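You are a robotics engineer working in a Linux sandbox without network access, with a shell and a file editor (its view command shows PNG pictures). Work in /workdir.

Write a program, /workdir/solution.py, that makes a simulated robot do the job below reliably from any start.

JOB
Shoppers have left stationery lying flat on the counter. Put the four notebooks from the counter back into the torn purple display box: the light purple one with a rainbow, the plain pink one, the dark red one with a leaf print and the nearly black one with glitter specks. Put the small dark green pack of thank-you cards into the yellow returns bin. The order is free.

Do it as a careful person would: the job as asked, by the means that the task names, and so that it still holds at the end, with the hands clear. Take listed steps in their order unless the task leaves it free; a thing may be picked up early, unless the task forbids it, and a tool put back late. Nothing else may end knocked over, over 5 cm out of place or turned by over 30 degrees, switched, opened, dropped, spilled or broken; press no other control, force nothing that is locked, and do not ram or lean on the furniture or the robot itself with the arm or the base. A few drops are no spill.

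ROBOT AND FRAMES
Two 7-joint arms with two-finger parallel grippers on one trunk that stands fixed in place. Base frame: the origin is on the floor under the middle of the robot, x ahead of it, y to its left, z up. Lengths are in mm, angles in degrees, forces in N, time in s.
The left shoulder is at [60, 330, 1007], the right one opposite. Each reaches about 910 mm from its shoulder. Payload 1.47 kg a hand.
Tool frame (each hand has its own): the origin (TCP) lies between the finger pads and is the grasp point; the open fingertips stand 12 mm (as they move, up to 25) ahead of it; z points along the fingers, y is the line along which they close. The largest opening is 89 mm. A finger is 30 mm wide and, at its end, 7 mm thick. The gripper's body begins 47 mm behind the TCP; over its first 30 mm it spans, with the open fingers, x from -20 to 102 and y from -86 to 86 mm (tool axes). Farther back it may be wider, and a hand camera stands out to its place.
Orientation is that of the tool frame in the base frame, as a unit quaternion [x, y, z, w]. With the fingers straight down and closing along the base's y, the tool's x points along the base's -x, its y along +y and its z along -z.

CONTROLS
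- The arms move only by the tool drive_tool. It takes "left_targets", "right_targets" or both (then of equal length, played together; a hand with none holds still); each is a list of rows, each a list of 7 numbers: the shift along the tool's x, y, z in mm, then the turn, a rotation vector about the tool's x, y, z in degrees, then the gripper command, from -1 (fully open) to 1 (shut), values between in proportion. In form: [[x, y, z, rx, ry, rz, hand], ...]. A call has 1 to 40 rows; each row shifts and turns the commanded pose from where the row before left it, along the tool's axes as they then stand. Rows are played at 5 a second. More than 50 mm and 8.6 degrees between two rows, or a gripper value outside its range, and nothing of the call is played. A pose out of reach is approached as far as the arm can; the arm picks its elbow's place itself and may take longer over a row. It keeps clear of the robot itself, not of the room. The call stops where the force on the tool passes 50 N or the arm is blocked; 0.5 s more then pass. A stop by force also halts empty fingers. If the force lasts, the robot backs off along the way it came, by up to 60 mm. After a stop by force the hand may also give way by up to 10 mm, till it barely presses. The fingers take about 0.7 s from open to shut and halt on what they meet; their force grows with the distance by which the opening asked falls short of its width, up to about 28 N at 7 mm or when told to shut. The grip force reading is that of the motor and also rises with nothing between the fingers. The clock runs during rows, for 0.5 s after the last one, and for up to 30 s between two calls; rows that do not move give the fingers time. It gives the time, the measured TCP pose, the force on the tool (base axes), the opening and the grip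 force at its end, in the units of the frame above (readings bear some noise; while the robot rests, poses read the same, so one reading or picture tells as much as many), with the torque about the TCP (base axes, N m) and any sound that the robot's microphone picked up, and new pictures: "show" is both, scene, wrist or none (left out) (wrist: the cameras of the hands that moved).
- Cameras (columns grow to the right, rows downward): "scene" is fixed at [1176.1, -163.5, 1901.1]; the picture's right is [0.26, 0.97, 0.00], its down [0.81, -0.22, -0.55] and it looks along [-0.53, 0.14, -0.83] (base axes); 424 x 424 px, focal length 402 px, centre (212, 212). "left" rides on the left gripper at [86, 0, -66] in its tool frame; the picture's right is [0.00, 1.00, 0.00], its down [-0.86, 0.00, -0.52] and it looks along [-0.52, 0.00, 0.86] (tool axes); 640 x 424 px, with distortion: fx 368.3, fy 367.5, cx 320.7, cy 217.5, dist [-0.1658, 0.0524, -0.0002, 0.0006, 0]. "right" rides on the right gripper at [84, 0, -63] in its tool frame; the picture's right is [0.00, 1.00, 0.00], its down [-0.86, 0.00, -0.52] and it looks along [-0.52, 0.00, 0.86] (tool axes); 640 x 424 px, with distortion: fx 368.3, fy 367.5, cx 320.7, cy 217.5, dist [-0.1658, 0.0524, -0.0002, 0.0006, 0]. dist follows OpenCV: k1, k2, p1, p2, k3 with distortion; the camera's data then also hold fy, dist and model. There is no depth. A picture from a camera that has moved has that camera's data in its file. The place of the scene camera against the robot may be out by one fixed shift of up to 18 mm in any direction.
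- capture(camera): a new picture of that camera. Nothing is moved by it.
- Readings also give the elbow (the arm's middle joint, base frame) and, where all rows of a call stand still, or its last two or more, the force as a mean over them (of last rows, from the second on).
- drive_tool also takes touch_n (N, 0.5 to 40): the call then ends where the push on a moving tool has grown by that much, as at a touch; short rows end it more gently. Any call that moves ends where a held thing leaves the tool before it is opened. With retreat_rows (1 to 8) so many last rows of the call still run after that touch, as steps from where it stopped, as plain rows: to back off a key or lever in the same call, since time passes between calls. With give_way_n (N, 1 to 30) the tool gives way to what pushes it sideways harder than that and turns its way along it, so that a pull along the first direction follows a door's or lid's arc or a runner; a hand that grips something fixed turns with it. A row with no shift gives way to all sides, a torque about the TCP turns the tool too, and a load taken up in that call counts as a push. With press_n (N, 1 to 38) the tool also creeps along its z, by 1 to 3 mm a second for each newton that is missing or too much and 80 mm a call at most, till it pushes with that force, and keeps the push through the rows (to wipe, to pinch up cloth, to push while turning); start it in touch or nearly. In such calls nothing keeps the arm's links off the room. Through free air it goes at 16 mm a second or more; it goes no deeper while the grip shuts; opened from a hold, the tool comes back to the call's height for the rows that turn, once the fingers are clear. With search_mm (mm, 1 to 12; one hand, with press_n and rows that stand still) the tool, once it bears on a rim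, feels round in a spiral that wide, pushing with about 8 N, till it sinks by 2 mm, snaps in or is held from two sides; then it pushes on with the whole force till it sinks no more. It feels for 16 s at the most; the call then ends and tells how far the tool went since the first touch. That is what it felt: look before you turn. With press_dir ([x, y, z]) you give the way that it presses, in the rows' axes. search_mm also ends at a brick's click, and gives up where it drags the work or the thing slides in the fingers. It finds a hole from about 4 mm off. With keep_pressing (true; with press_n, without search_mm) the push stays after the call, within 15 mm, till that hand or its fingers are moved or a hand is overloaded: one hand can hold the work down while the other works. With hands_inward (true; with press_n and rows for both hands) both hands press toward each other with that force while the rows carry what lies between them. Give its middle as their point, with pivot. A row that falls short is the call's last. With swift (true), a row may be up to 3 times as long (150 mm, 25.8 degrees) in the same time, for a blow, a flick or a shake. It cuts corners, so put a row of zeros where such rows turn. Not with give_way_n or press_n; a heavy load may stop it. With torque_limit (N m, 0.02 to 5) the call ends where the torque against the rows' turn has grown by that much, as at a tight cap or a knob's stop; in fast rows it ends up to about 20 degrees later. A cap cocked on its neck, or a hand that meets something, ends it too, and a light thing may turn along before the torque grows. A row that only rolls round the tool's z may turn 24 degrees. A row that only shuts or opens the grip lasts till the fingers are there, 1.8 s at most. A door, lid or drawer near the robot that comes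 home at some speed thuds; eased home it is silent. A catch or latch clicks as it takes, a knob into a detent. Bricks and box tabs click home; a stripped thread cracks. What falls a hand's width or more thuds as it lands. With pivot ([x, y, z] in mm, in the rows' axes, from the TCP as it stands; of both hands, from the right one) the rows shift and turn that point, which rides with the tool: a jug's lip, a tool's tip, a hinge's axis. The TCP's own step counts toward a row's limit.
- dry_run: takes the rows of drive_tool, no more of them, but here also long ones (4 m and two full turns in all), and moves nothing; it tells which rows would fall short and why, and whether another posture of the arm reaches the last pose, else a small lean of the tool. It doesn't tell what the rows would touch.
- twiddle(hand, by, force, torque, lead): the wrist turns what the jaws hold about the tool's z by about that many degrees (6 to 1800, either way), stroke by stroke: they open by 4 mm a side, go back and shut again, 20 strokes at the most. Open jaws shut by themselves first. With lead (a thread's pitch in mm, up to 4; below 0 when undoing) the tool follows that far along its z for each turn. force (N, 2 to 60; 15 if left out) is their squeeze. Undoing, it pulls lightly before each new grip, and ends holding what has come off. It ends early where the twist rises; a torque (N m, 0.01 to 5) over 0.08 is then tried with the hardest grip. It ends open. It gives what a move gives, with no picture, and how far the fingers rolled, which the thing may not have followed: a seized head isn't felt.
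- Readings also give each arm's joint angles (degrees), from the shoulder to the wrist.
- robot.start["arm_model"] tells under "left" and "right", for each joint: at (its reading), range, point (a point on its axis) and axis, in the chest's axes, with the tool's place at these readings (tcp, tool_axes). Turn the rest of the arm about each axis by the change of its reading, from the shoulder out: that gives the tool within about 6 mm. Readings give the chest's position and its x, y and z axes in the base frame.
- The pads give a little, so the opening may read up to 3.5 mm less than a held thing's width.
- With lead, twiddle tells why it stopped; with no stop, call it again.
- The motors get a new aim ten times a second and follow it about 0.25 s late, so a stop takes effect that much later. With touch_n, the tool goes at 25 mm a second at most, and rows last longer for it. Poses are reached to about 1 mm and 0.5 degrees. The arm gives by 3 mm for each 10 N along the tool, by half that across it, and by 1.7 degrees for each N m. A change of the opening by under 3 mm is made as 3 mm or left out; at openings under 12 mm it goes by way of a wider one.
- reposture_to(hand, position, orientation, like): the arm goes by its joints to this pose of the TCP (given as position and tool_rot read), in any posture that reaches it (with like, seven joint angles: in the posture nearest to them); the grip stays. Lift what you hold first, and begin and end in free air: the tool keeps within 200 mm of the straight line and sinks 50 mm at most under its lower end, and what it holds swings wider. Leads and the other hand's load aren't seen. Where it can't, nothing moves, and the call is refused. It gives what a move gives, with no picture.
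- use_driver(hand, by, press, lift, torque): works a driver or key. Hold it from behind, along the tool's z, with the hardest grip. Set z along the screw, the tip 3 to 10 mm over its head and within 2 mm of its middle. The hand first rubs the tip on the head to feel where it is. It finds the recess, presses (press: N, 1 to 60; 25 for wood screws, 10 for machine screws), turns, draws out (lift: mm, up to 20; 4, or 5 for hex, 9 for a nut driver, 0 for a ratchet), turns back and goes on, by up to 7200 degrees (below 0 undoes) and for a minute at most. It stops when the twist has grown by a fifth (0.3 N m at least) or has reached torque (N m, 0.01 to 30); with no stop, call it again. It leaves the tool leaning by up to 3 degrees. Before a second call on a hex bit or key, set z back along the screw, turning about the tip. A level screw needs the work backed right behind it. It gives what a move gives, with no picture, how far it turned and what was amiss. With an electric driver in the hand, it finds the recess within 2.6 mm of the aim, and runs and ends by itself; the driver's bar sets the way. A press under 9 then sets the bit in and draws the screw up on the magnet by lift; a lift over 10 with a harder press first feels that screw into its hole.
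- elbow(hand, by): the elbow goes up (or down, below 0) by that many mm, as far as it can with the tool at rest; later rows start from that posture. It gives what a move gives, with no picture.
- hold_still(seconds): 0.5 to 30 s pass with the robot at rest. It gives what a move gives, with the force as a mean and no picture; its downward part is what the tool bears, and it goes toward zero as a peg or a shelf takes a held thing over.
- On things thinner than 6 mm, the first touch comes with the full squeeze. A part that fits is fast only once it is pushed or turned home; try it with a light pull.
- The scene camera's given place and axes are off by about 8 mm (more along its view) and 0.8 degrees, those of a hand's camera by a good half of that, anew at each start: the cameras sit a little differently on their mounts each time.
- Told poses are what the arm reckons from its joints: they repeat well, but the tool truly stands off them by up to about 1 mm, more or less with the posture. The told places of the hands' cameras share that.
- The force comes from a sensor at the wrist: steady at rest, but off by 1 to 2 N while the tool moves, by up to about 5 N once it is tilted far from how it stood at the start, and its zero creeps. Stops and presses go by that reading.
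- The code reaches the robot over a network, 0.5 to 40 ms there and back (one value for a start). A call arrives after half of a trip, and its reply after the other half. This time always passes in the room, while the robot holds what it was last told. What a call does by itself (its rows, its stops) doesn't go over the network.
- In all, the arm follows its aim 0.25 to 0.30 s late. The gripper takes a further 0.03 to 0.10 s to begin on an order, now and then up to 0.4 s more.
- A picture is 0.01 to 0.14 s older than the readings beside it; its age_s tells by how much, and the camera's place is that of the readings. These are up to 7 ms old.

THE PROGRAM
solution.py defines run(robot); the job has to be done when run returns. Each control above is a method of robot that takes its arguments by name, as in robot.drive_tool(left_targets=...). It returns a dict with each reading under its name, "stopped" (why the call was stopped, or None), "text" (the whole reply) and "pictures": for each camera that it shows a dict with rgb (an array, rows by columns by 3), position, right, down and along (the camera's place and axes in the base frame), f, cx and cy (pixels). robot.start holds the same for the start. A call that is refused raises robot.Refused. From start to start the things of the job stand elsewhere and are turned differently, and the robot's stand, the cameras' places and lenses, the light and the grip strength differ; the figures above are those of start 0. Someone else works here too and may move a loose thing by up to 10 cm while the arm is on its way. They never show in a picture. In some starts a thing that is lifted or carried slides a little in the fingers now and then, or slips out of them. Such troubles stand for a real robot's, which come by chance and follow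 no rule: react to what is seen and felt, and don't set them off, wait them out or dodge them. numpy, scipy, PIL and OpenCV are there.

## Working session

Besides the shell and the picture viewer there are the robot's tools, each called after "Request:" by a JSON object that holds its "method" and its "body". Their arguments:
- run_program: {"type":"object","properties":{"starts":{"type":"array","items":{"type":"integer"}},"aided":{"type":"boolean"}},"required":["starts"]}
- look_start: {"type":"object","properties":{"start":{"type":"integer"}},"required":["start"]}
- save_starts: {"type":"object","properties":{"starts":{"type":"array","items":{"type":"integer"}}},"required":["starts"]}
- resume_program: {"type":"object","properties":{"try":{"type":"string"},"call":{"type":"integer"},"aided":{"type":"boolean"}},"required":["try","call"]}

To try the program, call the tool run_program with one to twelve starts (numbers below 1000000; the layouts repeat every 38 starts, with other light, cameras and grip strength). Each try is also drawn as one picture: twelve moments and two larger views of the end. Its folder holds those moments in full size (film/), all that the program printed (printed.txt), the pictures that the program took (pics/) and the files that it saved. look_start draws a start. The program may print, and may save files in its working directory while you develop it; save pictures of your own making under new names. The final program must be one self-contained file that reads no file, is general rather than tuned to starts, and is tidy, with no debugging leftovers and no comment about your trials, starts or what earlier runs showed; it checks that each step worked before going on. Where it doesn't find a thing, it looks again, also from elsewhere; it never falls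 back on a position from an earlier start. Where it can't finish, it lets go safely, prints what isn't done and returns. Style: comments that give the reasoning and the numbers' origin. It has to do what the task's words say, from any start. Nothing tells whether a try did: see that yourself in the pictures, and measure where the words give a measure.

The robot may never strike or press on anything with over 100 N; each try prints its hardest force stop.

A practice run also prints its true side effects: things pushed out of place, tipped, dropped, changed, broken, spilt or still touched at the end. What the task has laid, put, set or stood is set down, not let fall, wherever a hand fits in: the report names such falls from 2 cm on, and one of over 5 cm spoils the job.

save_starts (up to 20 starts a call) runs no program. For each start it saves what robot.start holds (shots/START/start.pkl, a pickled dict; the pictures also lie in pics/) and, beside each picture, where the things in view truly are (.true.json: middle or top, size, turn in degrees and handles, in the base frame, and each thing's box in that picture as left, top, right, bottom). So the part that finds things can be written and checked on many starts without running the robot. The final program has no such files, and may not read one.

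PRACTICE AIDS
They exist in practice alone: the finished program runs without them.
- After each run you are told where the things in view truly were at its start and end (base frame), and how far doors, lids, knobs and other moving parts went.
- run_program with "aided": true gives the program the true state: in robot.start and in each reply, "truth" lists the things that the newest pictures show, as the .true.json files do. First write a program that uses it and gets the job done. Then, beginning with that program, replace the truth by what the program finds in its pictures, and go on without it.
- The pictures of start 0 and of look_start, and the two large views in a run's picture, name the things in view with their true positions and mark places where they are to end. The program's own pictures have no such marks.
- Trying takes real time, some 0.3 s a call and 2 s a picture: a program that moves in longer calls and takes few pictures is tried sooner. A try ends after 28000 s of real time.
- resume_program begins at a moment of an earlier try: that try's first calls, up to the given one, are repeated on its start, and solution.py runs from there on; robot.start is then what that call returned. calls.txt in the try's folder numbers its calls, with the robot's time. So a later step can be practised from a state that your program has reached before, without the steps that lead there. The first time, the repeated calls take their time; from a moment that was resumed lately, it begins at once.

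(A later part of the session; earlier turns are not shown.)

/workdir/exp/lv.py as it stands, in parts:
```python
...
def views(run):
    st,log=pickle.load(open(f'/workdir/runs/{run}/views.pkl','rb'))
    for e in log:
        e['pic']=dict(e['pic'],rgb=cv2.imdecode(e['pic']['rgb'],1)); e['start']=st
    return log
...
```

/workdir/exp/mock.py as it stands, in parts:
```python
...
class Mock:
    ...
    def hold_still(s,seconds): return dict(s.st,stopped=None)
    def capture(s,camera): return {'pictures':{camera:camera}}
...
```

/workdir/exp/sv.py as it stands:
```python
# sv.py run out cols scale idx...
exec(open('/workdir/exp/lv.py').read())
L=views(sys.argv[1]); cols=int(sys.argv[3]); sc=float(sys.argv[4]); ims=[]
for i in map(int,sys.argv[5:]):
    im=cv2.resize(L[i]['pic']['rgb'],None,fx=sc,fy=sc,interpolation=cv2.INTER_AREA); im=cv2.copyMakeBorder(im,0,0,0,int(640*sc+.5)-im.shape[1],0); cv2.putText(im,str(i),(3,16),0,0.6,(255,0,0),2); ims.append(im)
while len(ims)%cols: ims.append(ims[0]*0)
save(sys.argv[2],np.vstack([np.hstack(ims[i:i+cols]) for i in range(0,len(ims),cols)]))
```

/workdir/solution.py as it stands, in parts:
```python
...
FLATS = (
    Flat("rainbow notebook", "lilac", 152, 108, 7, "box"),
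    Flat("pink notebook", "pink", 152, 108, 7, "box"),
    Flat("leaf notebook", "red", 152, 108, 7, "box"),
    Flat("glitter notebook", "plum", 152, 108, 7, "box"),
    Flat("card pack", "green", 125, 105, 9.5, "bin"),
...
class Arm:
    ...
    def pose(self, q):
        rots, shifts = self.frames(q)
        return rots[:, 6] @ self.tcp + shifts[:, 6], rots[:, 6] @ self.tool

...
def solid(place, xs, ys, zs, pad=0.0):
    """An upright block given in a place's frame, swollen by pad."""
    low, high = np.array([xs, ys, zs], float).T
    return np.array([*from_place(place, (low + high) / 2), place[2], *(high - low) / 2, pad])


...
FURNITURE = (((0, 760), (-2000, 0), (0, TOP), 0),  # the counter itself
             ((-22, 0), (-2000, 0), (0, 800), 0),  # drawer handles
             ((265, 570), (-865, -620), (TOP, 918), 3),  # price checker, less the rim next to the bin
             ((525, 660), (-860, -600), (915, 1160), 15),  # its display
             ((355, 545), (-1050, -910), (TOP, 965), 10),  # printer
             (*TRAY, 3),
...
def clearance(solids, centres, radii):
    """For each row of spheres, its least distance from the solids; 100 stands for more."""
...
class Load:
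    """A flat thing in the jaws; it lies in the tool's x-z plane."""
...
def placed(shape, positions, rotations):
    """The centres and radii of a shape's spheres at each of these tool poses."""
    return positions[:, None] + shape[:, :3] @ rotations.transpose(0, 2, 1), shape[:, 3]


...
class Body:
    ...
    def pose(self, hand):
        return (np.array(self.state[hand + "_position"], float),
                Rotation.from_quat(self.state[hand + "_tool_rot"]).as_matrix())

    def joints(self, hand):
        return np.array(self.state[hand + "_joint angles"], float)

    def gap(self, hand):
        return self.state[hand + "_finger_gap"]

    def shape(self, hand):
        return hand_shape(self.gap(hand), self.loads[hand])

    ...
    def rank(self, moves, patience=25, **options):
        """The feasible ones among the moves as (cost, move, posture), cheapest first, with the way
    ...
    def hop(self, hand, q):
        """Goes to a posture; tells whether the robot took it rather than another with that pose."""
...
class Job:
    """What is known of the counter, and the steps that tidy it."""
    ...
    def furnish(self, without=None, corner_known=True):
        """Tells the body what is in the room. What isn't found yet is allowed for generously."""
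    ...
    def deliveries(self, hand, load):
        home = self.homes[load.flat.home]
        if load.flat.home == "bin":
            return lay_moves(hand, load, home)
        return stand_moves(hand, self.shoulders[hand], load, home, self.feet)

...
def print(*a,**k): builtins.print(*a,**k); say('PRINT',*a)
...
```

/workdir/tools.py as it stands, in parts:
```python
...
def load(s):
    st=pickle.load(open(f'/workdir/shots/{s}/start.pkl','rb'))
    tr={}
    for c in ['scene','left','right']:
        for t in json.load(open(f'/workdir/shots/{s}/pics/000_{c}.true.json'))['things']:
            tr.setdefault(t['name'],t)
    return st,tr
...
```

```bash
cd /workdir && cat > exp/x1.py <<'EOF'


# experiment: resumed while holding; go to the delivery start in small hops with pictures
import pickle
np.set_printoptions(precision=1, suppress=True, linewidth=220)
def run(robot):
    st,log=pickle.load(open('/workdir/runs/015_start5/views.pkl','rb')); e=log[21]
    robot.start.setdefault('arm_model',st['arm_model'])
    job=Job(robot); b=job.body; job.counter=e['counter']; job.homes=e['homes']; job.furnish(); job.feet={1:63,-1:63}
    h='right'; b.loads[h]=Load(FLATS[0],32,-29); b.asked[h]=0
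    r=robot.hold_still(seconds=1); print(r[h+'_force'],r[h+'_torque'],r[h+'_grip_force'],b.gap(h),b.joints(h))
    _,m,q=b.rank(job.deliveries(h,b.loads[h]))[0]
    route=b.route(h,q,0.7,job.over_counter); print('route',np.array(route))
    ims=[]
    for a,c in zip([b.joints(h)]+route,route):
        for g in np.linspace(a,c,int(abs(c-a).max()/22)+2)[1:]:
            t=b.state['clock']
            try: b.hop(h,g)
            except Trouble as x: print(x); break
            p,R=b.pose(h); print('%.1f'%(b.state['clock']-t),b.joints(h)-g,p,'x',R[2,0].round(2),'y',R[2,1].round(2),'z',R[2,2].round(2),b.state[h+'_force'],b.state[h+'_torque'],b.gap(h))
            ims.append(cv2.resize(robot.capture(camera=h)['pictures'][h]['rgb'],(320,212)))
    while len(ims)%4: ims.append(ims[0]*0)
    cv2.imwrite('/workdir/tmp/o.png',np.vstack([np.hstack(ims[i:i+4]) for i in range(0,len(ims),4)])[...,::-1])
EOF
cat src/*.py exp/x1.py > solution.py
```

```text
(no output)
```

Request:
{"method": "resume_program", "body": {"try": "015_start5", "call": 112}}

```text
start 5: the program ran to its end; ended at 203 s after 11 calls; force stops 0; side effects: notebook is still touched; picture: runs/016_start5/film.png
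truly, at the start (base frame, mm): rainbow notebook middle [274.0, -243.0, 863.0], turned -96.0 degrees; torn display box top [511.0, -190.0, 863.0], turned -90.0 degrees; plain notebook middle [292.0, -96.0, 863.0], turned -87.0 degrees; leaf notebook middle [284.0, -454.0, 863.0], turned -93.0 degrees; glitter notebook middle [270.0, -590.0, 863.0], turned -90.0 degrees; small thank-you card pack middle [280.0, -728.0, 865.0], turned 52.0 degrees; returns bin middle [520.0, -448.0, 902.0], turned -76.0 degrees; torn box flap middle [405.0, -198.0, 870.0], turned to -0.0 degrees (shut 88.0, open 0.0); torn display box middle [510.0, -190.0, 944.0], turned -90.0 degrees; sealed pencil tin middle [637.0, 208.0, 1184.0], turned -97.0 degrees; pencil tin tray middle [637.0, 208.0, 1225.0], turned -90.0 degrees; memo pad middle [610.0, 125.0, 926.0], turned -90.0 degrees
truly, at the end (base frame, mm): rainbow notebook middle [313.0, -206.0, 992.0], turned -177.0 degrees; torn display box top [511.0, -190.0, 863.0], turned -90.0 degrees; plain notebook middle [292.0, -96.0, 863.0], turned -87.0 degrees; leaf notebook middle [518.0, -288.0, 937.0], turned 2.0 degrees; glitter notebook middle [512.0, -96.0, 937.0], turned 3.0 degrees; small thank-you card pack middle [280.0, -728.0, 865.0], turned 52.0 degrees; returns bin middle [520.0, -448.0, 902.0], turned -76.0 degrees; torn box flap middle [405.0, -199.0, 870.0], turned to -0.0 degrees (shut 88.0, open 0.0); torn display box middle [510.0, -190.0, 944.0], turned -90.0 degrees; mint lip balm middle [680.0, -155.0, 880.0], turned -89.0 degrees; lip balm tray middle [680.0, -160.0, 890.0], turned -90.0 degrees; lemon lip balm middle [680.0, -53.0, 880.0], turned -89.0 degrees
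truly, parts that move: torn box flap turns from 88 (shut) to 0 (open) degrees: -0 at the start, -0 to -0 on the way, -0 at the end; price checker switch turns from -12 (shut) to 12 (open) degrees: 12 at the start, 12 to 12 on the way, 12 at the end; void key slides from 0 (shut) to 3 (open) mm: -0 at the start, -0 to -0 on the way, -0 at the end; clear key slides from 0 (shut) to 3 (open) mm: -0 at the start, -0 to -0 on the way, -0 at the end
[0.0, -0.3, -1.0] [-0.03, 0.01, 0.02] 28.2 6.8 [-55.2  16.8 -48.3 138.9  38.7 121.3  97.8]
route [[-14.1 -15.3 -10.2 134.7  32.3 105.9  68.1]
 [  0.4 -37.4  17.5 132.4  10.6  83.8  10.5]]
4.9 [ 0.2 -0.1 -0.3  0.2  0.  -0.1  0. ] [ 268.7 -417.8  978.6] x -0.49 y 0.84 z -0.21 [0.0, -0.2, -1.1] [-0.01, 0.0, -0.04] 6.8
1.1 [-0.6  0.   0.8 -0.2 -0.2  0.1 -0.1] [ 305.3 -288.4 1015.7] x -0.71 y 0.43 z -0.55 [0.3, -0.3, -1.2] [0.0, 0.02, -0.03] 6.8
1.2 [-0.1 -0.3  0.1  0.3 -0.1 -0.1 -0. ] [ 309.6 -265.5 1016.7] x -0.62 y 0.1 z -0.78 [0.0, 0.4, -1.2] [-0.04, 0.0, -0.02] 6.8
1.1 [ 0.2 -0.2 -0.3  0.1 -0.1 -0.1 -0.1] [ 321.3 -240.4 1031.8] x -0.33 y -0.08 z -0.94 [0.1, 0.3, -0.9] [-0.07, -0.02, -0.02] 6.8
1.9 [ 0.   0.  -0.1  0.  -0.1 -0.   0.1] [ 332.  -204.6 1061.7] x -0.0 y 0.0 z -1.0 [0.1, 0.2, -1.3] [-0.04, 0.01, -0.01] 6.8
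```

```bash
cd /workdir && python3 - <<'EOF'
s=open('exp/x1.py').read()
s=s.replace("for g in np.linspace(a,c,int(abs(c-a).max()/22)+2)[1:]:","for g in [c]:").replace("    _,m,q=b.rank(job.deliveries(h,b.loads[h]))[0]\n    route=b.route(h,q,0.7,job.over_counter); print('route',np.array(route))\n","    route=[np.array([-14.1,-15.3,-10.2,134.7,32.3,105.9,68.1]),np.array([0.4,-37.4,17.5,132.4,10.6,83.8,10.5])][1:]\n")
s=s.replace("for g in [c]:","for g in np.linspace(a,c,3)[1:]:").replace("    while len(ims)%4","    return\n    while len(ims)%4").replace("print(x); break","print(x,b.pose(h)[0],b.joints(h),g,b.state['text'][:600]); break").replace("            ims.append","            #ims.append")
open('exp/x2.py','w').write(s)
EOF
cat src/*.py exp/x2.py > solution.py
```

```text
(no output)
```

Request:
{"method": "resume_program", "body": {"try": "015_start5", "call": 112}}

```text
start 5: the program ran to its end; ended at 198 s after 3 calls; force stops 0; side effects: notebook is still touched; picture: runs/017_start5/film.png
truly, at the start (base frame, mm): rainbow notebook middle [274.0, -243.0, 863.0], turned -96.0 degrees; torn display box top [511.0, -190.0, 863.0], turned -90.0 degrees; plain notebook middle [292.0, -96.0, 863.0], turned -87.0 degrees; leaf notebook middle [284.0, -454.0, 863.0], turned -93.0 degrees; glitter notebook middle [270.0, -590.0, 863.0], turned -90.0 degrees; small thank-you card pack middle [280.0, -728.0, 865.0], turned 52.0 degrees; returns bin middle [520.0, -448.0, 902.0], turned -76.0 degrees; torn box flap middle [405.0, -198.0, 870.0], turned to -0.0 degrees (shut 88.0, open 0.0); torn display box middle [510.0, -190.0, 944.0], turned -90.0 degrees; sealed pencil tin middle [637.0, 208.0, 1184.0], turned -97.0 degrees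; pencil tin tray middle [637.0, 208.0, 1225.0], turned -90.0 degrees; memo pad middle [610.0, 125.0, 926.0], turned -90.0 degrees
truly, at the end (base frame, mm): rainbow notebook middle [306.0, -204.0, 997.0], turned -177.0 degrees; torn display box top [511.0, -190.0, 863.0], turned -90.0 degrees; plain notebook middle [292.0, -96.0, 863.0], turned -87.0 degrees; leaf notebook middle [518.0, -288.0, 937.0], turned 2.0 degrees; glitter notebook middle [512.0, -96.0, 937.0], turned 3.0 degrees; small thank-you card pack middle [280.0, -728.0, 865.0], turned 52.0 degrees; returns bin middle [520.0, -448.0, 902.0], turned -76.0 degrees; torn box flap middle [405.0, -199.0, 870.0], turned to -0.0 degrees (shut 88.0, open 0.0); torn display box middle [510.0, -190.0, 944.0], turned -90.0 degrees; mint lip balm middle [680.0, -155.0, 880.0], turned -89.0 degrees; lip balm tray middle [680.0, -160.0, 890.0], turned -90.0 degrees; lemon lip balm middle [680.0, -53.0, 880.0], turned -89.0 degrees
truly, parts that move: torn box flap turns from 88 (shut) to 0 (open) degrees: -0 at the start, -0 to -0 on the way, -0 at the end; price checker switch turns from -12 (shut) to 12 (open) degrees: 12 at the start, 12 to 12 on the way, 12 at the end; void key slides from 0 (shut) to 3 (open) mm: -0 at the start, -0 to -0 on the way, -0 at the end; clear key slides from 0 (shut) to 3 (open) mm: -0 at the start, -0 to -0 on the way, -0 at the end; top stock chest drawer slides from 0 (shut) to 615 (open) mm: 0 at the start, 0 to 0 on the way, 0 at the end
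[-0.1, -0.3, -1.0] [-0.03, 0.0, 0.01] 28.2 6.8 [-55.2  16.8 -48.3 138.9  38.7 121.3  97.8]
3.2 [ 0.3  0.2 -0.2 -0.2 -0.1  0.  -0.4] [ 284.7 -388.   970.4] x -0.73 y 0.36 z -0.57 [0.1, -0.1, -0.9] [-0.04, 0.0, -0.04] 6.8
1.9 [ 0.3  0.1 -0.2  0.   0.  -0.1  0.1] [ 331.9 -203.  1061.9] x 0.0 y -0.0 z -1.0 [0.2, 0.4, -0.8] [-0.07, 0.0, 0.0] 6.8
```

```bash
cd /workdir && cat > exp/x3.py <<'EOF'


np.set_printoptions(precision=1, suppress=True, linewidth=220)
def run(robot):
    s=robot.start; print(s['text'][:900])
    a=[robot.capture(camera=c)['pictures'][c]['rgb'] for c in ('scene','right')]
    cv2.imwrite('/workdir/tmp/o.png',np.hstack(a+[cv2.imread('/workdir/runs/015_start5/film/06_197s.png')[:424,:,::-1]])[...,::-1])
EOF
cat src/*.py exp/x3.py > solution.py
```

```text
(no output)
```

Request:
{"method": "resume_program", "body": {"try": "015_start5", "call": 113}}

```text
start 5: the program crashed; ended at 198 s after 2 calls; force stops 0; side effects: notebook is still touched; picture: runs/018_start5/film.png
truly, at the start (base frame, mm): rainbow notebook middle [274.0, -243.0, 863.0], turned -96.0 degrees; torn display box top [511.0, -190.0, 863.0], turned -90.0 degrees; plain notebook middle [292.0, -96.0, 863.0], turned -87.0 degrees; leaf notebook middle [284.0, -454.0, 863.0], turned -93.0 degrees; glitter notebook middle [270.0, -590.0, 863.0], turned -90.0 degrees; small thank-you card pack middle [280.0, -728.0, 865.0], turned 52.0 degrees; returns bin middle [520.0, -448.0, 902.0], turned -76.0 degrees; torn box flap middle [405.0, -198.0, 870.0], turned to -0.0 degrees (shut 88.0, open 0.0); torn display box middle [510.0, -190.0, 944.0], turned -90.0 degrees; sealed pencil tin middle [637.0, 208.0, 1184.0], turned -97.0 degrees; pencil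 tin tray middle [637.0, 208.0, 1225.0], turned -90.0 degrees; memo pad middle [610.0, 125.0, 926.0], turned -90.0 degrees
truly, at the end (base frame, mm): rainbow notebook middle [250.0, -172.0, 1024.0], turned 127.0 degrees; torn display box top [511.0, -190.0, 863.0], turned -90.0 degrees; plain notebook middle [292.0, -96.0, 863.0], turned -87.0 degrees; leaf notebook middle [518.0, -288.0, 937.0], turned 2.0 degrees; glitter notebook middle [512.0, -96.0, 937.0], turned 3.0 degrees; small thank-you card pack middle [280.0, -728.0, 865.0], turned 52.0 degrees; returns bin middle [520.0, -448.0, 902.0], turned -76.0 degrees; torn box flap middle [405.0, -199.0, 870.0], turned to -0.0 degrees (shut 88.0, open 0.0); torn display box middle [510.0, -190.0, 944.0], turned -90.0 degrees; mint lip balm middle [680.0, -155.0, 880.0], turned -89.0 degrees; lip balm tray middle [680.0, -160.0, 890.0], turned -90.0 degrees
truly, parts that move: torn box flap turns from 88 (shut) to 0 (open) degrees: -0 at the start, -0 to -0 on the way, -0 at the end; price checker switch turns from -12 (shut) to 12 (open) degrees: 12 at the start, 12 to 12 on the way, 12 at the end; void key slides from 0 (shut) to 3 (open) mm: -0 at the start, -0 to -0 on the way, -0 at the end; clear key slides from 0 (shut) to 3 (open) mm: -0 at the start, -0 to -0 on the way, -0 at the end; top stock chest drawer slides from 0 (shut) to 615 (open) mm: 0 at the start, 0 to 0 on the way, 0 at the end
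clock: 197.5
left_position: [220.2, 237.8, 1724.7]
left_tool_rot: [0.671, -0.18, 0.694, 0.186]
left_force: [-0.2, -0.2, -0.1]
left_torque: [-0.02, 0.0, 0.06]
left_finger_gap: 88.8
left_grip_force: 0.0
left_joint angles: [28.5, -27.9, -0.2, 45.7, 1.8, 70.2, -0.7]
left_elbow: [-19.0, 372.9, 1291.0]
right_position: [283.2, -225.7, 1053.4]
right_tool_rot: [0.824, -0.429, -0.31, -0.202]
right_force: [0.2, 0.1, -1.4]
right_torque: [-0.01, 0.02, -0.03]
right_finger_gap: 6.8
right_grip_force: 27.7
right_joint angles: [-9.4, -31.6, -0.3, 137.2, 33.1, 102.8, 44.5]
right_elbow: [-47.0, -313.1, 1284.1]
chest position: [0.0, 0.0, 1007.0]
chest axes: [[1.0, 0.0, -0.0001], [0.0, 1.0, 0.0], [0.0001, 0.0, 1.0]]
Traceback (most recent call last):
  File "solution.py", line 1841, in run
    cv2.imwrite('/workdir/tmp/o.png',np.hstack(a+[cv2.imread('/workdir/runs/015_start5/film/06_197s.png')[:424,:,::-1]])[...,::-1])
                                     ~~~~~~~~~^^^^^^^^^^^^^^^^^^^^^^^^^^^^^^^^^^^^^^^^^^^^^^^^^^^^^^^^^^^^^^^^^^^^^^^^^^
ValueError: all the input array dimensions except for the concatenation axis must match exactly, but along dimension 0, the array at index 0 has size 424 and the array at index 2 has size 400
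```

View /workdir/tmp/o.png

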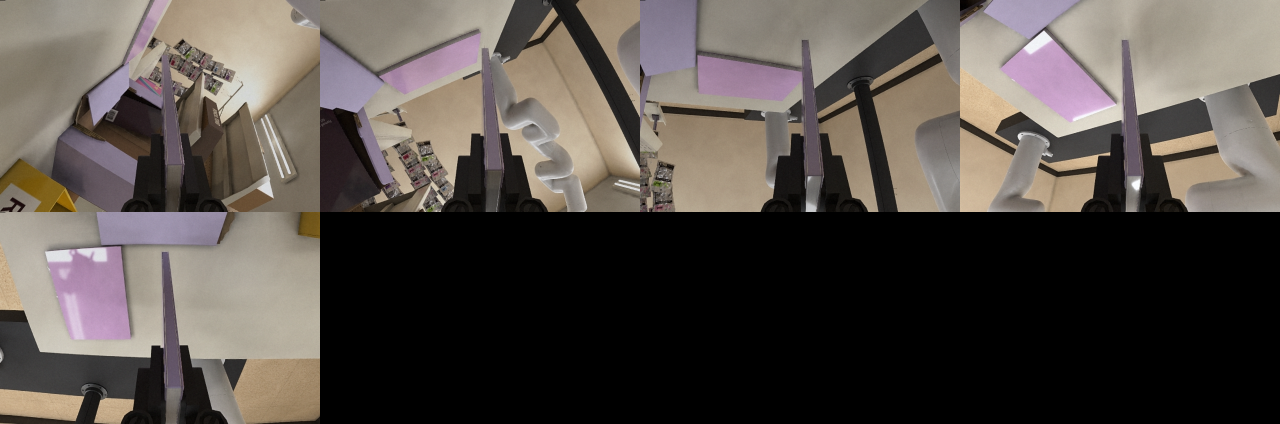

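```bash
cd /workdir && python3 -c "
import cv2,numpy as np
a=[cv2.imread(f'runs/015_start5/film/{f}.png') for f in ('05_159s','06_197s','07_247s','10_448s')]
cv2.imwrite('tmp/o.png',np.hstack(a))"; grep "rainbow" runs/015_start5/log.txt | cut -c1-120 | sed -n 6,34p; sed -n '/^240 /,+2p;/^284 /,+2p' runs/015_start5/calls.txt
```

```text
[170|246]   see rainbow notebook [18] [ 228.2 -446.4   44.4] [  52.7 -480.4   44.4]
[170|246] slide rainbow notebook call 93
[173|251]   see rainbow notebook [19] [ 230.8 -450.2   44.4] [  57.8 -484.2   44.4]
[181|258]   see rainbow notebook [20] [ 206.8 -476.3   44.7] [  31.8 -510.3   44.7]
[181|258] pinch rainbow notebook call 102
[185|263]   see rainbow notebook [21] [ 198.4 -473.5   43.8] [  23.4 -507.5   43.8]
[198|280] PRINT rainbow notebook: the rainbow notebook is not in the right hand
[343|451] is_home rainbow notebook call 202
[347|455]   inside rainbow notebook 34 False
[350|458]   inside rainbow notebook 35 False
[350|458] find rainbow notebook call 208
[352|462]   MOVED rainbow notebook [36] [ 24.  100.7] -37
[352|462]   see rainbow notebook [36] [ 230.8 -375.6    7.5] [  55.8 -409.6    7.5]
[352|462] put_away rainbow notebook call 211
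[352|462] slide rainbow notebook call 211
[362|475]   see rainbow notebook [37] [ 233.1 -375.6    7.5] [  63.1 -409.6    7.5]
[372|487]   see rainbow notebook [38] [ 225.6 -446.4   43.5] [  51.1 -480.4   43.5]
[372|487] slide rainbow notebook call 221
[376|492]   see rainbow notebook [39] [ 227.5 -449.5   44.1] [  54.5 -483.5   44.1]
[383|499]   see rainbow notebook [40] [ 208.7 -474.8   44.4] [  33.7 -508.8   44.4]
[383|499] pinch rainbow notebook call 230
[388|504]   see rainbow notebook [41] [ 212.3 -470.7   43.5] [  37.3 -504.7   43.5]
[400|518] PRINT rainbow notebook: the rainbow notebook is not in the right hand
[404|523] is_home rainbow notebook call 245
[409|528]   inside rainbow notebook 42 False
[411|531]   inside rainbow notebook 43 False
[411|532]   MOVED rainbow notebook [43] [112.5 184.2] 55
[411|532]   see rainbow notebook [43] [ 321.2 -290.6   99. ] [ 146.2 -324.6   99. ]
[411|532] find rainbow notebook call 252
240 395.6 s drive_tool
241 399.3 s reposture_to
242 400.3 s hold_still
284 456.9 s drive_tool
285 460.6 s reposture_to
286 461.6 s hold_still
```

View /workdir/tmp/o.png

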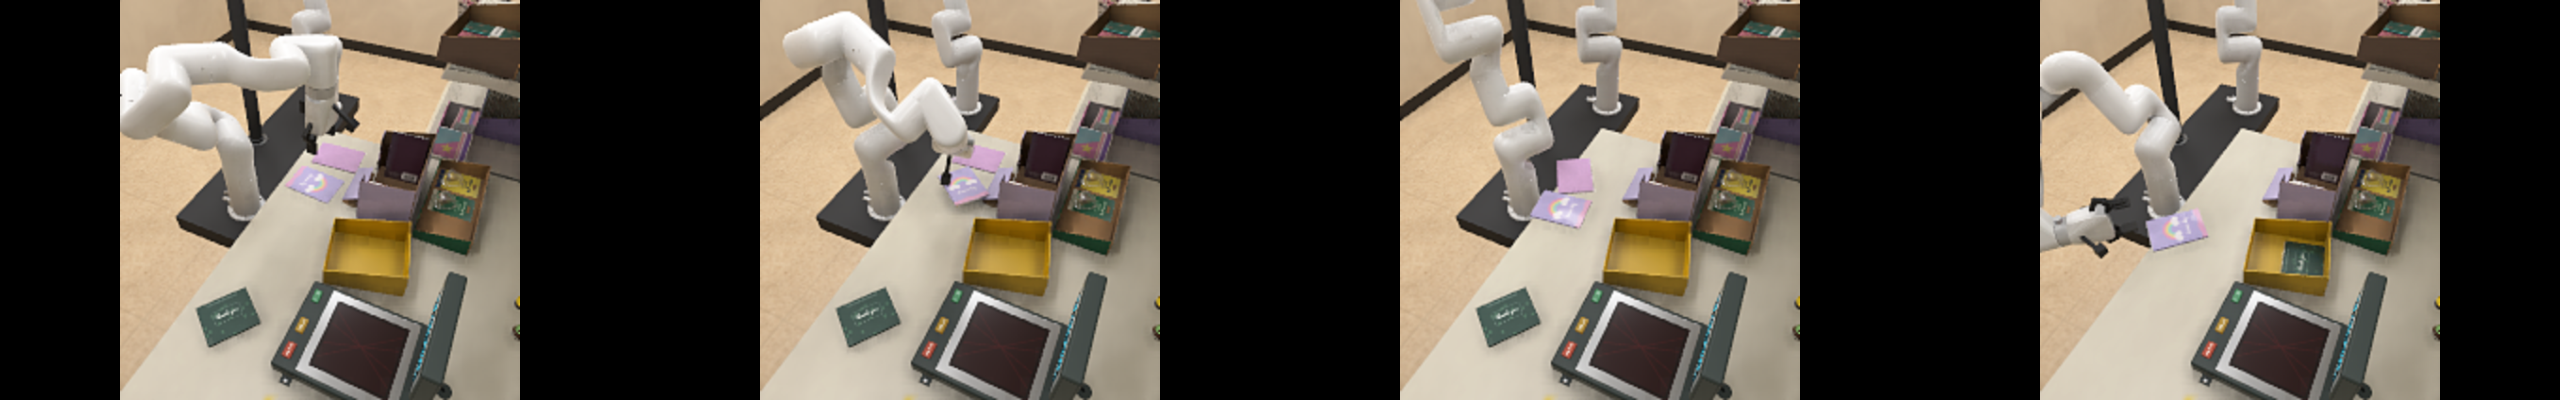

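```bash
cd /workdir && for d in runs/014* runs/015*; do echo -n "$d "; grep -A3 "\] stand\|\] lay" $d/log.txt | grep "glide touch" | sed 's/.*off \[\([^]]*\)\].*/\1/' | awk '{printf "%s ",$3}'; grep -A1 "\] pinch" $d/log.txt | grep -o "int64.*" | sed 's/int64(//; s/)//g' | tr '\n' ';'; echo; done
cat > exp/x4.py <<'EOF'


import pickle
np.set_printoptions(precision=1, suppress=True, linewidth=220)
def run(robot):
    st,log=pickle.load(open('/workdir/runs/015_start5/views.pkl','rb')); e=log[21]
    job=Job(robot); b=job.body; job.counter=e['counter']; job.homes=e['homes']; job.furnish(); job.feet={1:63,-1:63}
    h='right'; b.loads[h]=Load(FLATS[0],32,-29); b.asked[h]=0
    q0=b.joints(h); q1=np.array([-9.4, -31.6, -0.3, 137.2, 33.1, 102.8, 44.5]); ims=[]
    Q=np.linspace(q0,q1,15); print(clearance([solid(job.counter,*FURNITURE[0])],*placed(b.shape(h),*b.arms[h].pose(Q))))
    for g in [None,q1,q0,q1,q0,q1,q0,q1,q0,q1,q0,q1]:
        t=b.state['clock']
        try: g is None or b.hop(h,g)
        except Trouble as x: print(x,b.joints(h)); break
        print('%.1f'%(b.state['clock']-t),end=' ')
        ims.append(robot.capture(camera=h)['pictures'][h]['rgb'][:,260:400])
    cv2.imwrite('/workdir/tmp/o.png',np.hstack(ims)[...,::-1])
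EOF
cat src/*.py exp/x4.py > solution.py
```

```text
runs/014_start0 7.7 8.9 10.4 8.4 8.5 31, -25;30, 34;32, -29;20, 0;
runs/014_start3 13.1 13. 9.5 10. 13. 32, 34;32, -29;32, -29;21, 16;32, -34;
runs/015_start1 12.8 6.5 7.9 18.3 18. 29, 0;32, 25;32, 29;18, -2;32, 29;32, 29;
runs/015_start15 19.5 19.2 14.3 6.7 12.3 32, -34;32, 34;32, -29;32, -29;19, 0;
runs/015_start16 16.8 12.6 21.2 18.5 13.5 32, 34;32, 9;32, -29;32, -34;20, 0;
runs/015_start2 10.6 7.8 10.8 16.3 12.2 29, -25;32, -29;32, -29;32, -29;
runs/015_start4 19.5 17.6 27.5 27.5 23.4 31, 25;32, 29;32, 34;32, 29;25, 36;32, -29;
runs/015_start5 9.6 8.8 15.7 7.3 21.5 32, 23;31, 23;32, -29;32, -34;21, 0;32, 29;32, 29;32, 29;
```

Request:
{"method": "resume_program", "body": {"try": "015_start5", "call": 112}}

```text
start 5: the program ran to its end; ended at 198 s after 5 calls; force stops 0; side effects: none; picture: runs/019_start5/film.png
truly, at the start (base frame, mm): rainbow notebook middle [274.0, -243.0, 863.0], turned -96.0 degrees; torn display box top [511.0, -190.0, 863.0], turned -90.0 degrees; plain notebook middle [292.0, -96.0, 863.0], turned -87.0 degrees; leaf notebook middle [284.0, -454.0, 863.0], turned -93.0 degrees; glitter notebook middle [270.0, -590.0, 863.0], turned -90.0 degrees; small thank-you card pack middle [280.0, -728.0, 865.0], turned 52.0 degrees; returns bin middle [520.0, -448.0, 902.0], turned -76.0 degrees; torn box flap middle [405.0, -198.0, 870.0], turned to -0.0 degrees (shut 88.0, open 0.0); torn display box middle [510.0, -190.0, 944.0], turned -90.0 degrees; sealed pencil tin middle [637.0, 208.0, 1184.0], turned -97.0 degrees; pencil tin tray middle [637.0, 208.0, 1225.0], turned -90.0 degrees; memo pad middle [610.0, 125.0, 926.0], turned -90.0 degrees
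truly, at the end (base frame, mm): rainbow notebook middle [260.0, -319.0, 863.0], turned 0.0 degrees; torn display box top [511.0, -190.0, 863.0], turned -90.0 degrees; plain notebook middle [292.0, -96.0, 863.0], turned -87.0 degrees; leaf notebook middle [518.0, -288.0, 937.0], turned 2.0 degrees; glitter notebook middle [512.0, -96.0, 937.0], turned 3.0 degrees; small thank-you card pack middle [280.0, -728.0, 865.0], turned 52.0 degrees; returns bin middle [520.0, -448.0, 902.0], turned -76.0 degrees; price checker switch middle [456.0, -613.0, 899.0], turned to 12.0 degrees (shut -12.0, open 12.0); torn box flap middle [405.0, -199.0, 870.0], turned to -0.0 degrees (shut 88.0, open 0.0); void key middle [456.0, -690.0, 898.0], slid to -0.0 (shut 0.0, open 3.0); clear key middle [456.0, -750.0, 898.0], slid to -0.0 (shut 0.0, open 3.0); torn display box middle [510.0, -190.0, 944.0], turned -90.0 degrees
truly, parts that move: torn box flap turns from 88 (shut) to 0 (open) degrees: -0 at the start, -0 to -0 on the way, -0 at the end; price checker switch turns from -12 (shut) to 12 (open) degrees: 12 at the start, 12 to 12 on the way, 12 at the end; void key slides from 0 (shut) to 3 (open) mm: -0 at the start, -0 to -0 on the way, -0 at the end; clear key slides from 0 (shut) to 3 (open) mm: -0 at the start, -0 to -0 on the way, -0 at the end; top stock chest drawer slides from 0 (shut) to 615 (open) mm: 0 at the start, 0 to 0 on the way, 0 at the end
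[41.7 42.  49.2 59.2 63.2 64.7 69.9 76.6 81.2 79.5 77.9 76.4 75.2 74.3 73.8]
0.0 2.3 the rainbow notebook is not in the right hand [-40.3  -2.1 -35.6 138.6  34.1 111.6 100.4]
```

View /workdir/tmp/o.png

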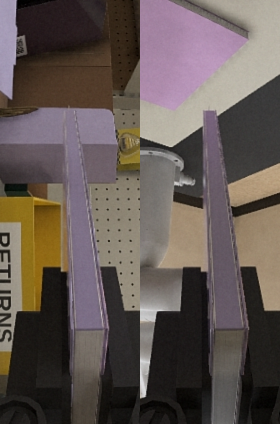

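```bash
cd /workdir && cat > exp/x5.py <<'EOF'


import pickle
np.set_printoptions(precision=1, suppress=True, linewidth=220)
def run(robot):
    st,log=pickle.load(open('/workdir/runs/014_start3/views.pkl','rb')); e=log[16]
    job=Job(robot); b=job.body; job.counter=e['counter']; job.homes=e['homes']; job.furnish(); job.feet={1:47,-1:63}
    h='left'; b.loads[h]=Load(FLATS[0],32,-29); b.asked[h]=0
    q0=b.joints(h); _,m,q=b.rank(job.deliveries(h,b.loads[h]))[0]
    route=b.route(h,q,0.7,job.over_counter); q1=route[0]; print(q0,np.array(route)); ims=[]
    for g in [None]+[q1,q0]*7:
        t=b.state['clock']
        try: g is None or b.hop(h,g)
        except Trouble as x: print(x,b.joints(h)); break
        print('%.1f'%(b.state['clock']-t),end=' ')
        if g is None or g is q0: ims.append(robot.capture(camera=h)['pictures'][h]['rgb'][:,260:400])
    cv2.imwrite('/workdir/tmp/o.png',np.hstack(ims)[...,::-1])
EOF
cat src/*.py exp/x5.py > solution.py
```

```text
(no output)
```

Request:
{"method": "resume_program", "body": {"try": "014_start3", "call": 79}}

```text
start 3: the program ran to its end; ended at 180 s after 22 calls; force stops 0; side effects: notebook is still touched; picture: runs/020_start3/film.png
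truly, at the start (base frame, mm): rainbow notebook middle [310.0, 195.0, 863.0], turned 1.0 degrees; torn display box top [561.0, 260.0, 863.0], turned -90.0 degrees; plain notebook middle [285.0, 416.0, 863.0], turned 26.0 degrees; leaf notebook middle [320.0, 10.0, 863.0], turned -90.0 degrees; glitter notebook middle [320.0, -140.0, 863.0], turned -90.0 degrees; small thank-you card pack middle [391.0, -533.0, 865.0], turned -89.0 degrees; returns bin middle [666.0, 8.0, 902.0], turned -99.0 degrees; price checker switch middle [506.0, -163.0, 899.0], turned to 12.0 degrees (shut -12.0, open 12.0); void key middle [506.0, -240.0, 898.0], slid to -0.0 (shut 0.0, open 3.0); torn box flap middle [455.0, 252.0, 870.0], turned to -0.0 degrees (shut 88.0, open 0.0); torn display box middle [560.0, 260.0, 944.0], turned -90.0 degrees; clear key middle [506.0, -300.0, 898.0], slid to -0.0 (shut 0.0, open 3.0)
truly, at the end (base frame, mm): rainbow notebook middle [281.0, 221.0, 950.0], turned -31.0 degrees; torn display box top [561.0, 260.0, 863.0], turned -90.0 degrees; plain notebook middle [564.0, 161.0, 937.0], turned 2.0 degrees; leaf notebook middle [320.0, 10.0, 863.0], turned -90.0 degrees; glitter notebook middle [320.0, -140.0, 863.0], turned -90.0 degrees; small thank-you card pack middle [391.0, -533.0, 865.0], turned -89.0 degrees; returns bin middle [666.0, 8.0, 902.0], turned -99.0 degrees; torn box flap middle [455.0, 251.0, 870.0], turned to -0.0 degrees (shut 88.0, open 0.0); torn display box middle [560.0, 260.0, 944.0], turned -90.0 degrees; top stock chest drawer middle [544.0, 240.0, 744.0], slid to 0.0 (shut 0.0, open 615.0); price checker switch middle [506.0, -163.0, 899.0], turned to 12.0 degrees (shut -12.0, open 12.0)
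truly, parts that move: price checker switch turns from -12 (shut) to 12 (open) degrees: 12 at the start, 12 to 12 on the way, 12 at the end; void key slides from 0 (shut) to 3 (open) mm: -0 at the start, -0 to -0 on the way, -0 at the end; torn box flap turns from 88 (shut) to 0 (open) degrees: -0 at the start, -0 to -0 on the way, -0 at the end; clear key slides from 0 (shut) to 3 (open) mm: -0 at the start, -0 to -0 on the way, -0 at the end; top stock chest drawer slides from 0 (shut) to 615 (open) mm: 0 at the start, 0 to 0 on the way, 0 at the end
[  51.1   16.6   36.6  136.1  -39.7  120.2 -100.8] [[ 25.1 -10.9   8.5 125.7 -30.6  98.5 -19.3]
 [ 25.3 -30.   -8.5 128.8  -4.3  80.9  21. ]]
0.0 3.8 2.5 2.5 2.5 2.5 2.7 2.5 2.5 2.5 2.5 2.6 2.5 2.5 2.5
```

View /workdir/tmp/o.png

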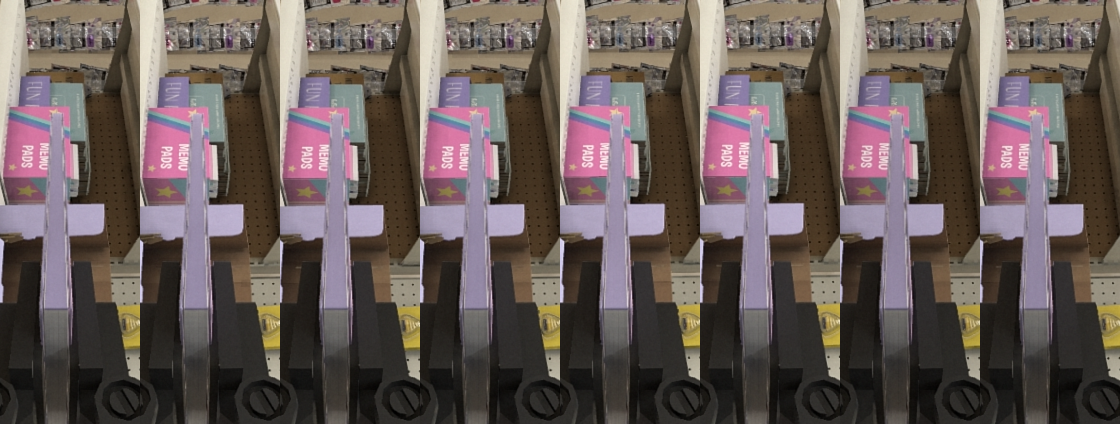

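```bash
cd /workdir && sed -n '/is not in the/,$p' runs/015_start4/log.txt | grep "see box\|see pink\|slide pink\|stand\|touched off" | cut -c1-125 | grep -v "gap 8[0-9]"; OMP_NUM_THREADS=1 python3 exp/sv.py 015_start4 tmp/o.png 4 0.6 24 30 37 39 40 41 42 46
```

```text
[232|314] stand left call 131
[243|331]   glide touch_n touched off [-0.  -0.5 17.6] F [-0.2, 0.1, 0.1] gap 6.7
[251|339]   see box [24] [596.5 285.9   6. ]
[251|339]   see pink notebook [24] [395.8 305.4  87. ] [ 126.7 -133.2   87.2]
[315|418] stand left call 176
[327|436]   glide touch_n touched off [ 0.5 -1.  27.5] F [-0.4, 0.1, 1.2] gap 6.7
[335|445]   see box [30] [596.  285.9   5.6]
[335|445]   see pink notebook [30] [395.7 305.4  87. ] [ 126.6 -133.2   87.2]
[400|533]   glide touch_n touched off [ 0.2 -0.5 27.5] F [0.5, -0.5, 3.7] gap 9.6
[420|556]   see box [37] [596.  285.9   5.1]
[424|559]   see box [38] [598.  287.4   6.3]
[424|559]   see pink notebook [38] [398.8 307.5  86.7] [ 127.7 -131.1   86.9]
[425|562]   see pink notebook [39] [398.4 306.4  87.3] [ 127.3 -132.2   87.5]
[425|562] slide pink notebook call 242
[430|571]   see pink notebook [40] [397.  307.2  87. ] [ 122.9 -131.4   87.2]
[440|580]   see pink notebook [41] [297.9 226.7  59.5] [  25.6 -212.3   59.7]
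[446|586]   see pink notebook [42] [304.1 235.5  58.8] [  33.3 -203.4   59. ]
[454|594] stand left call 261
[466|613]   glide touch_n touched off [-0.3 -1.1 23.4] F [0.1, 0.1, -0.2] gap 6.7
[473|621]   see box [43] [596.5 285.4   5.8]Traceback (most recent call last):
  File "/workdir/exp/sv.py", line 5, in <module>
    im=cv2.resize(L[i]['pic']['rgb'],None,fx=sc,fy=sc,interpolation=cv2.INTER_AREA); im=cv2.copyMakeBorder(im,0,0,0,int(640*sc+.5)-im.shape[1],0); cv2.putText(im,str(i),(3,16),0,0.6,(255,0,0),2); ims.append(im)
                  ~^^^
IndexError: list index out of range
```

View /workdir/tmp/o.png

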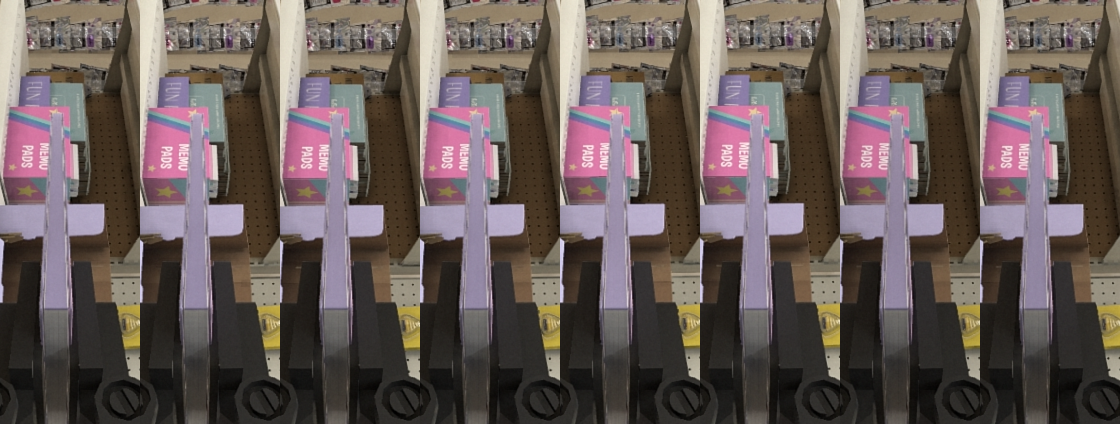

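```bash
cd /workdir && OMP_NUM_THREADS=1 python3 exp/sv.py 015_start4 tmp/o.png 3 0.7 11 24 30 36 39 43
```

```text
(no output)
```

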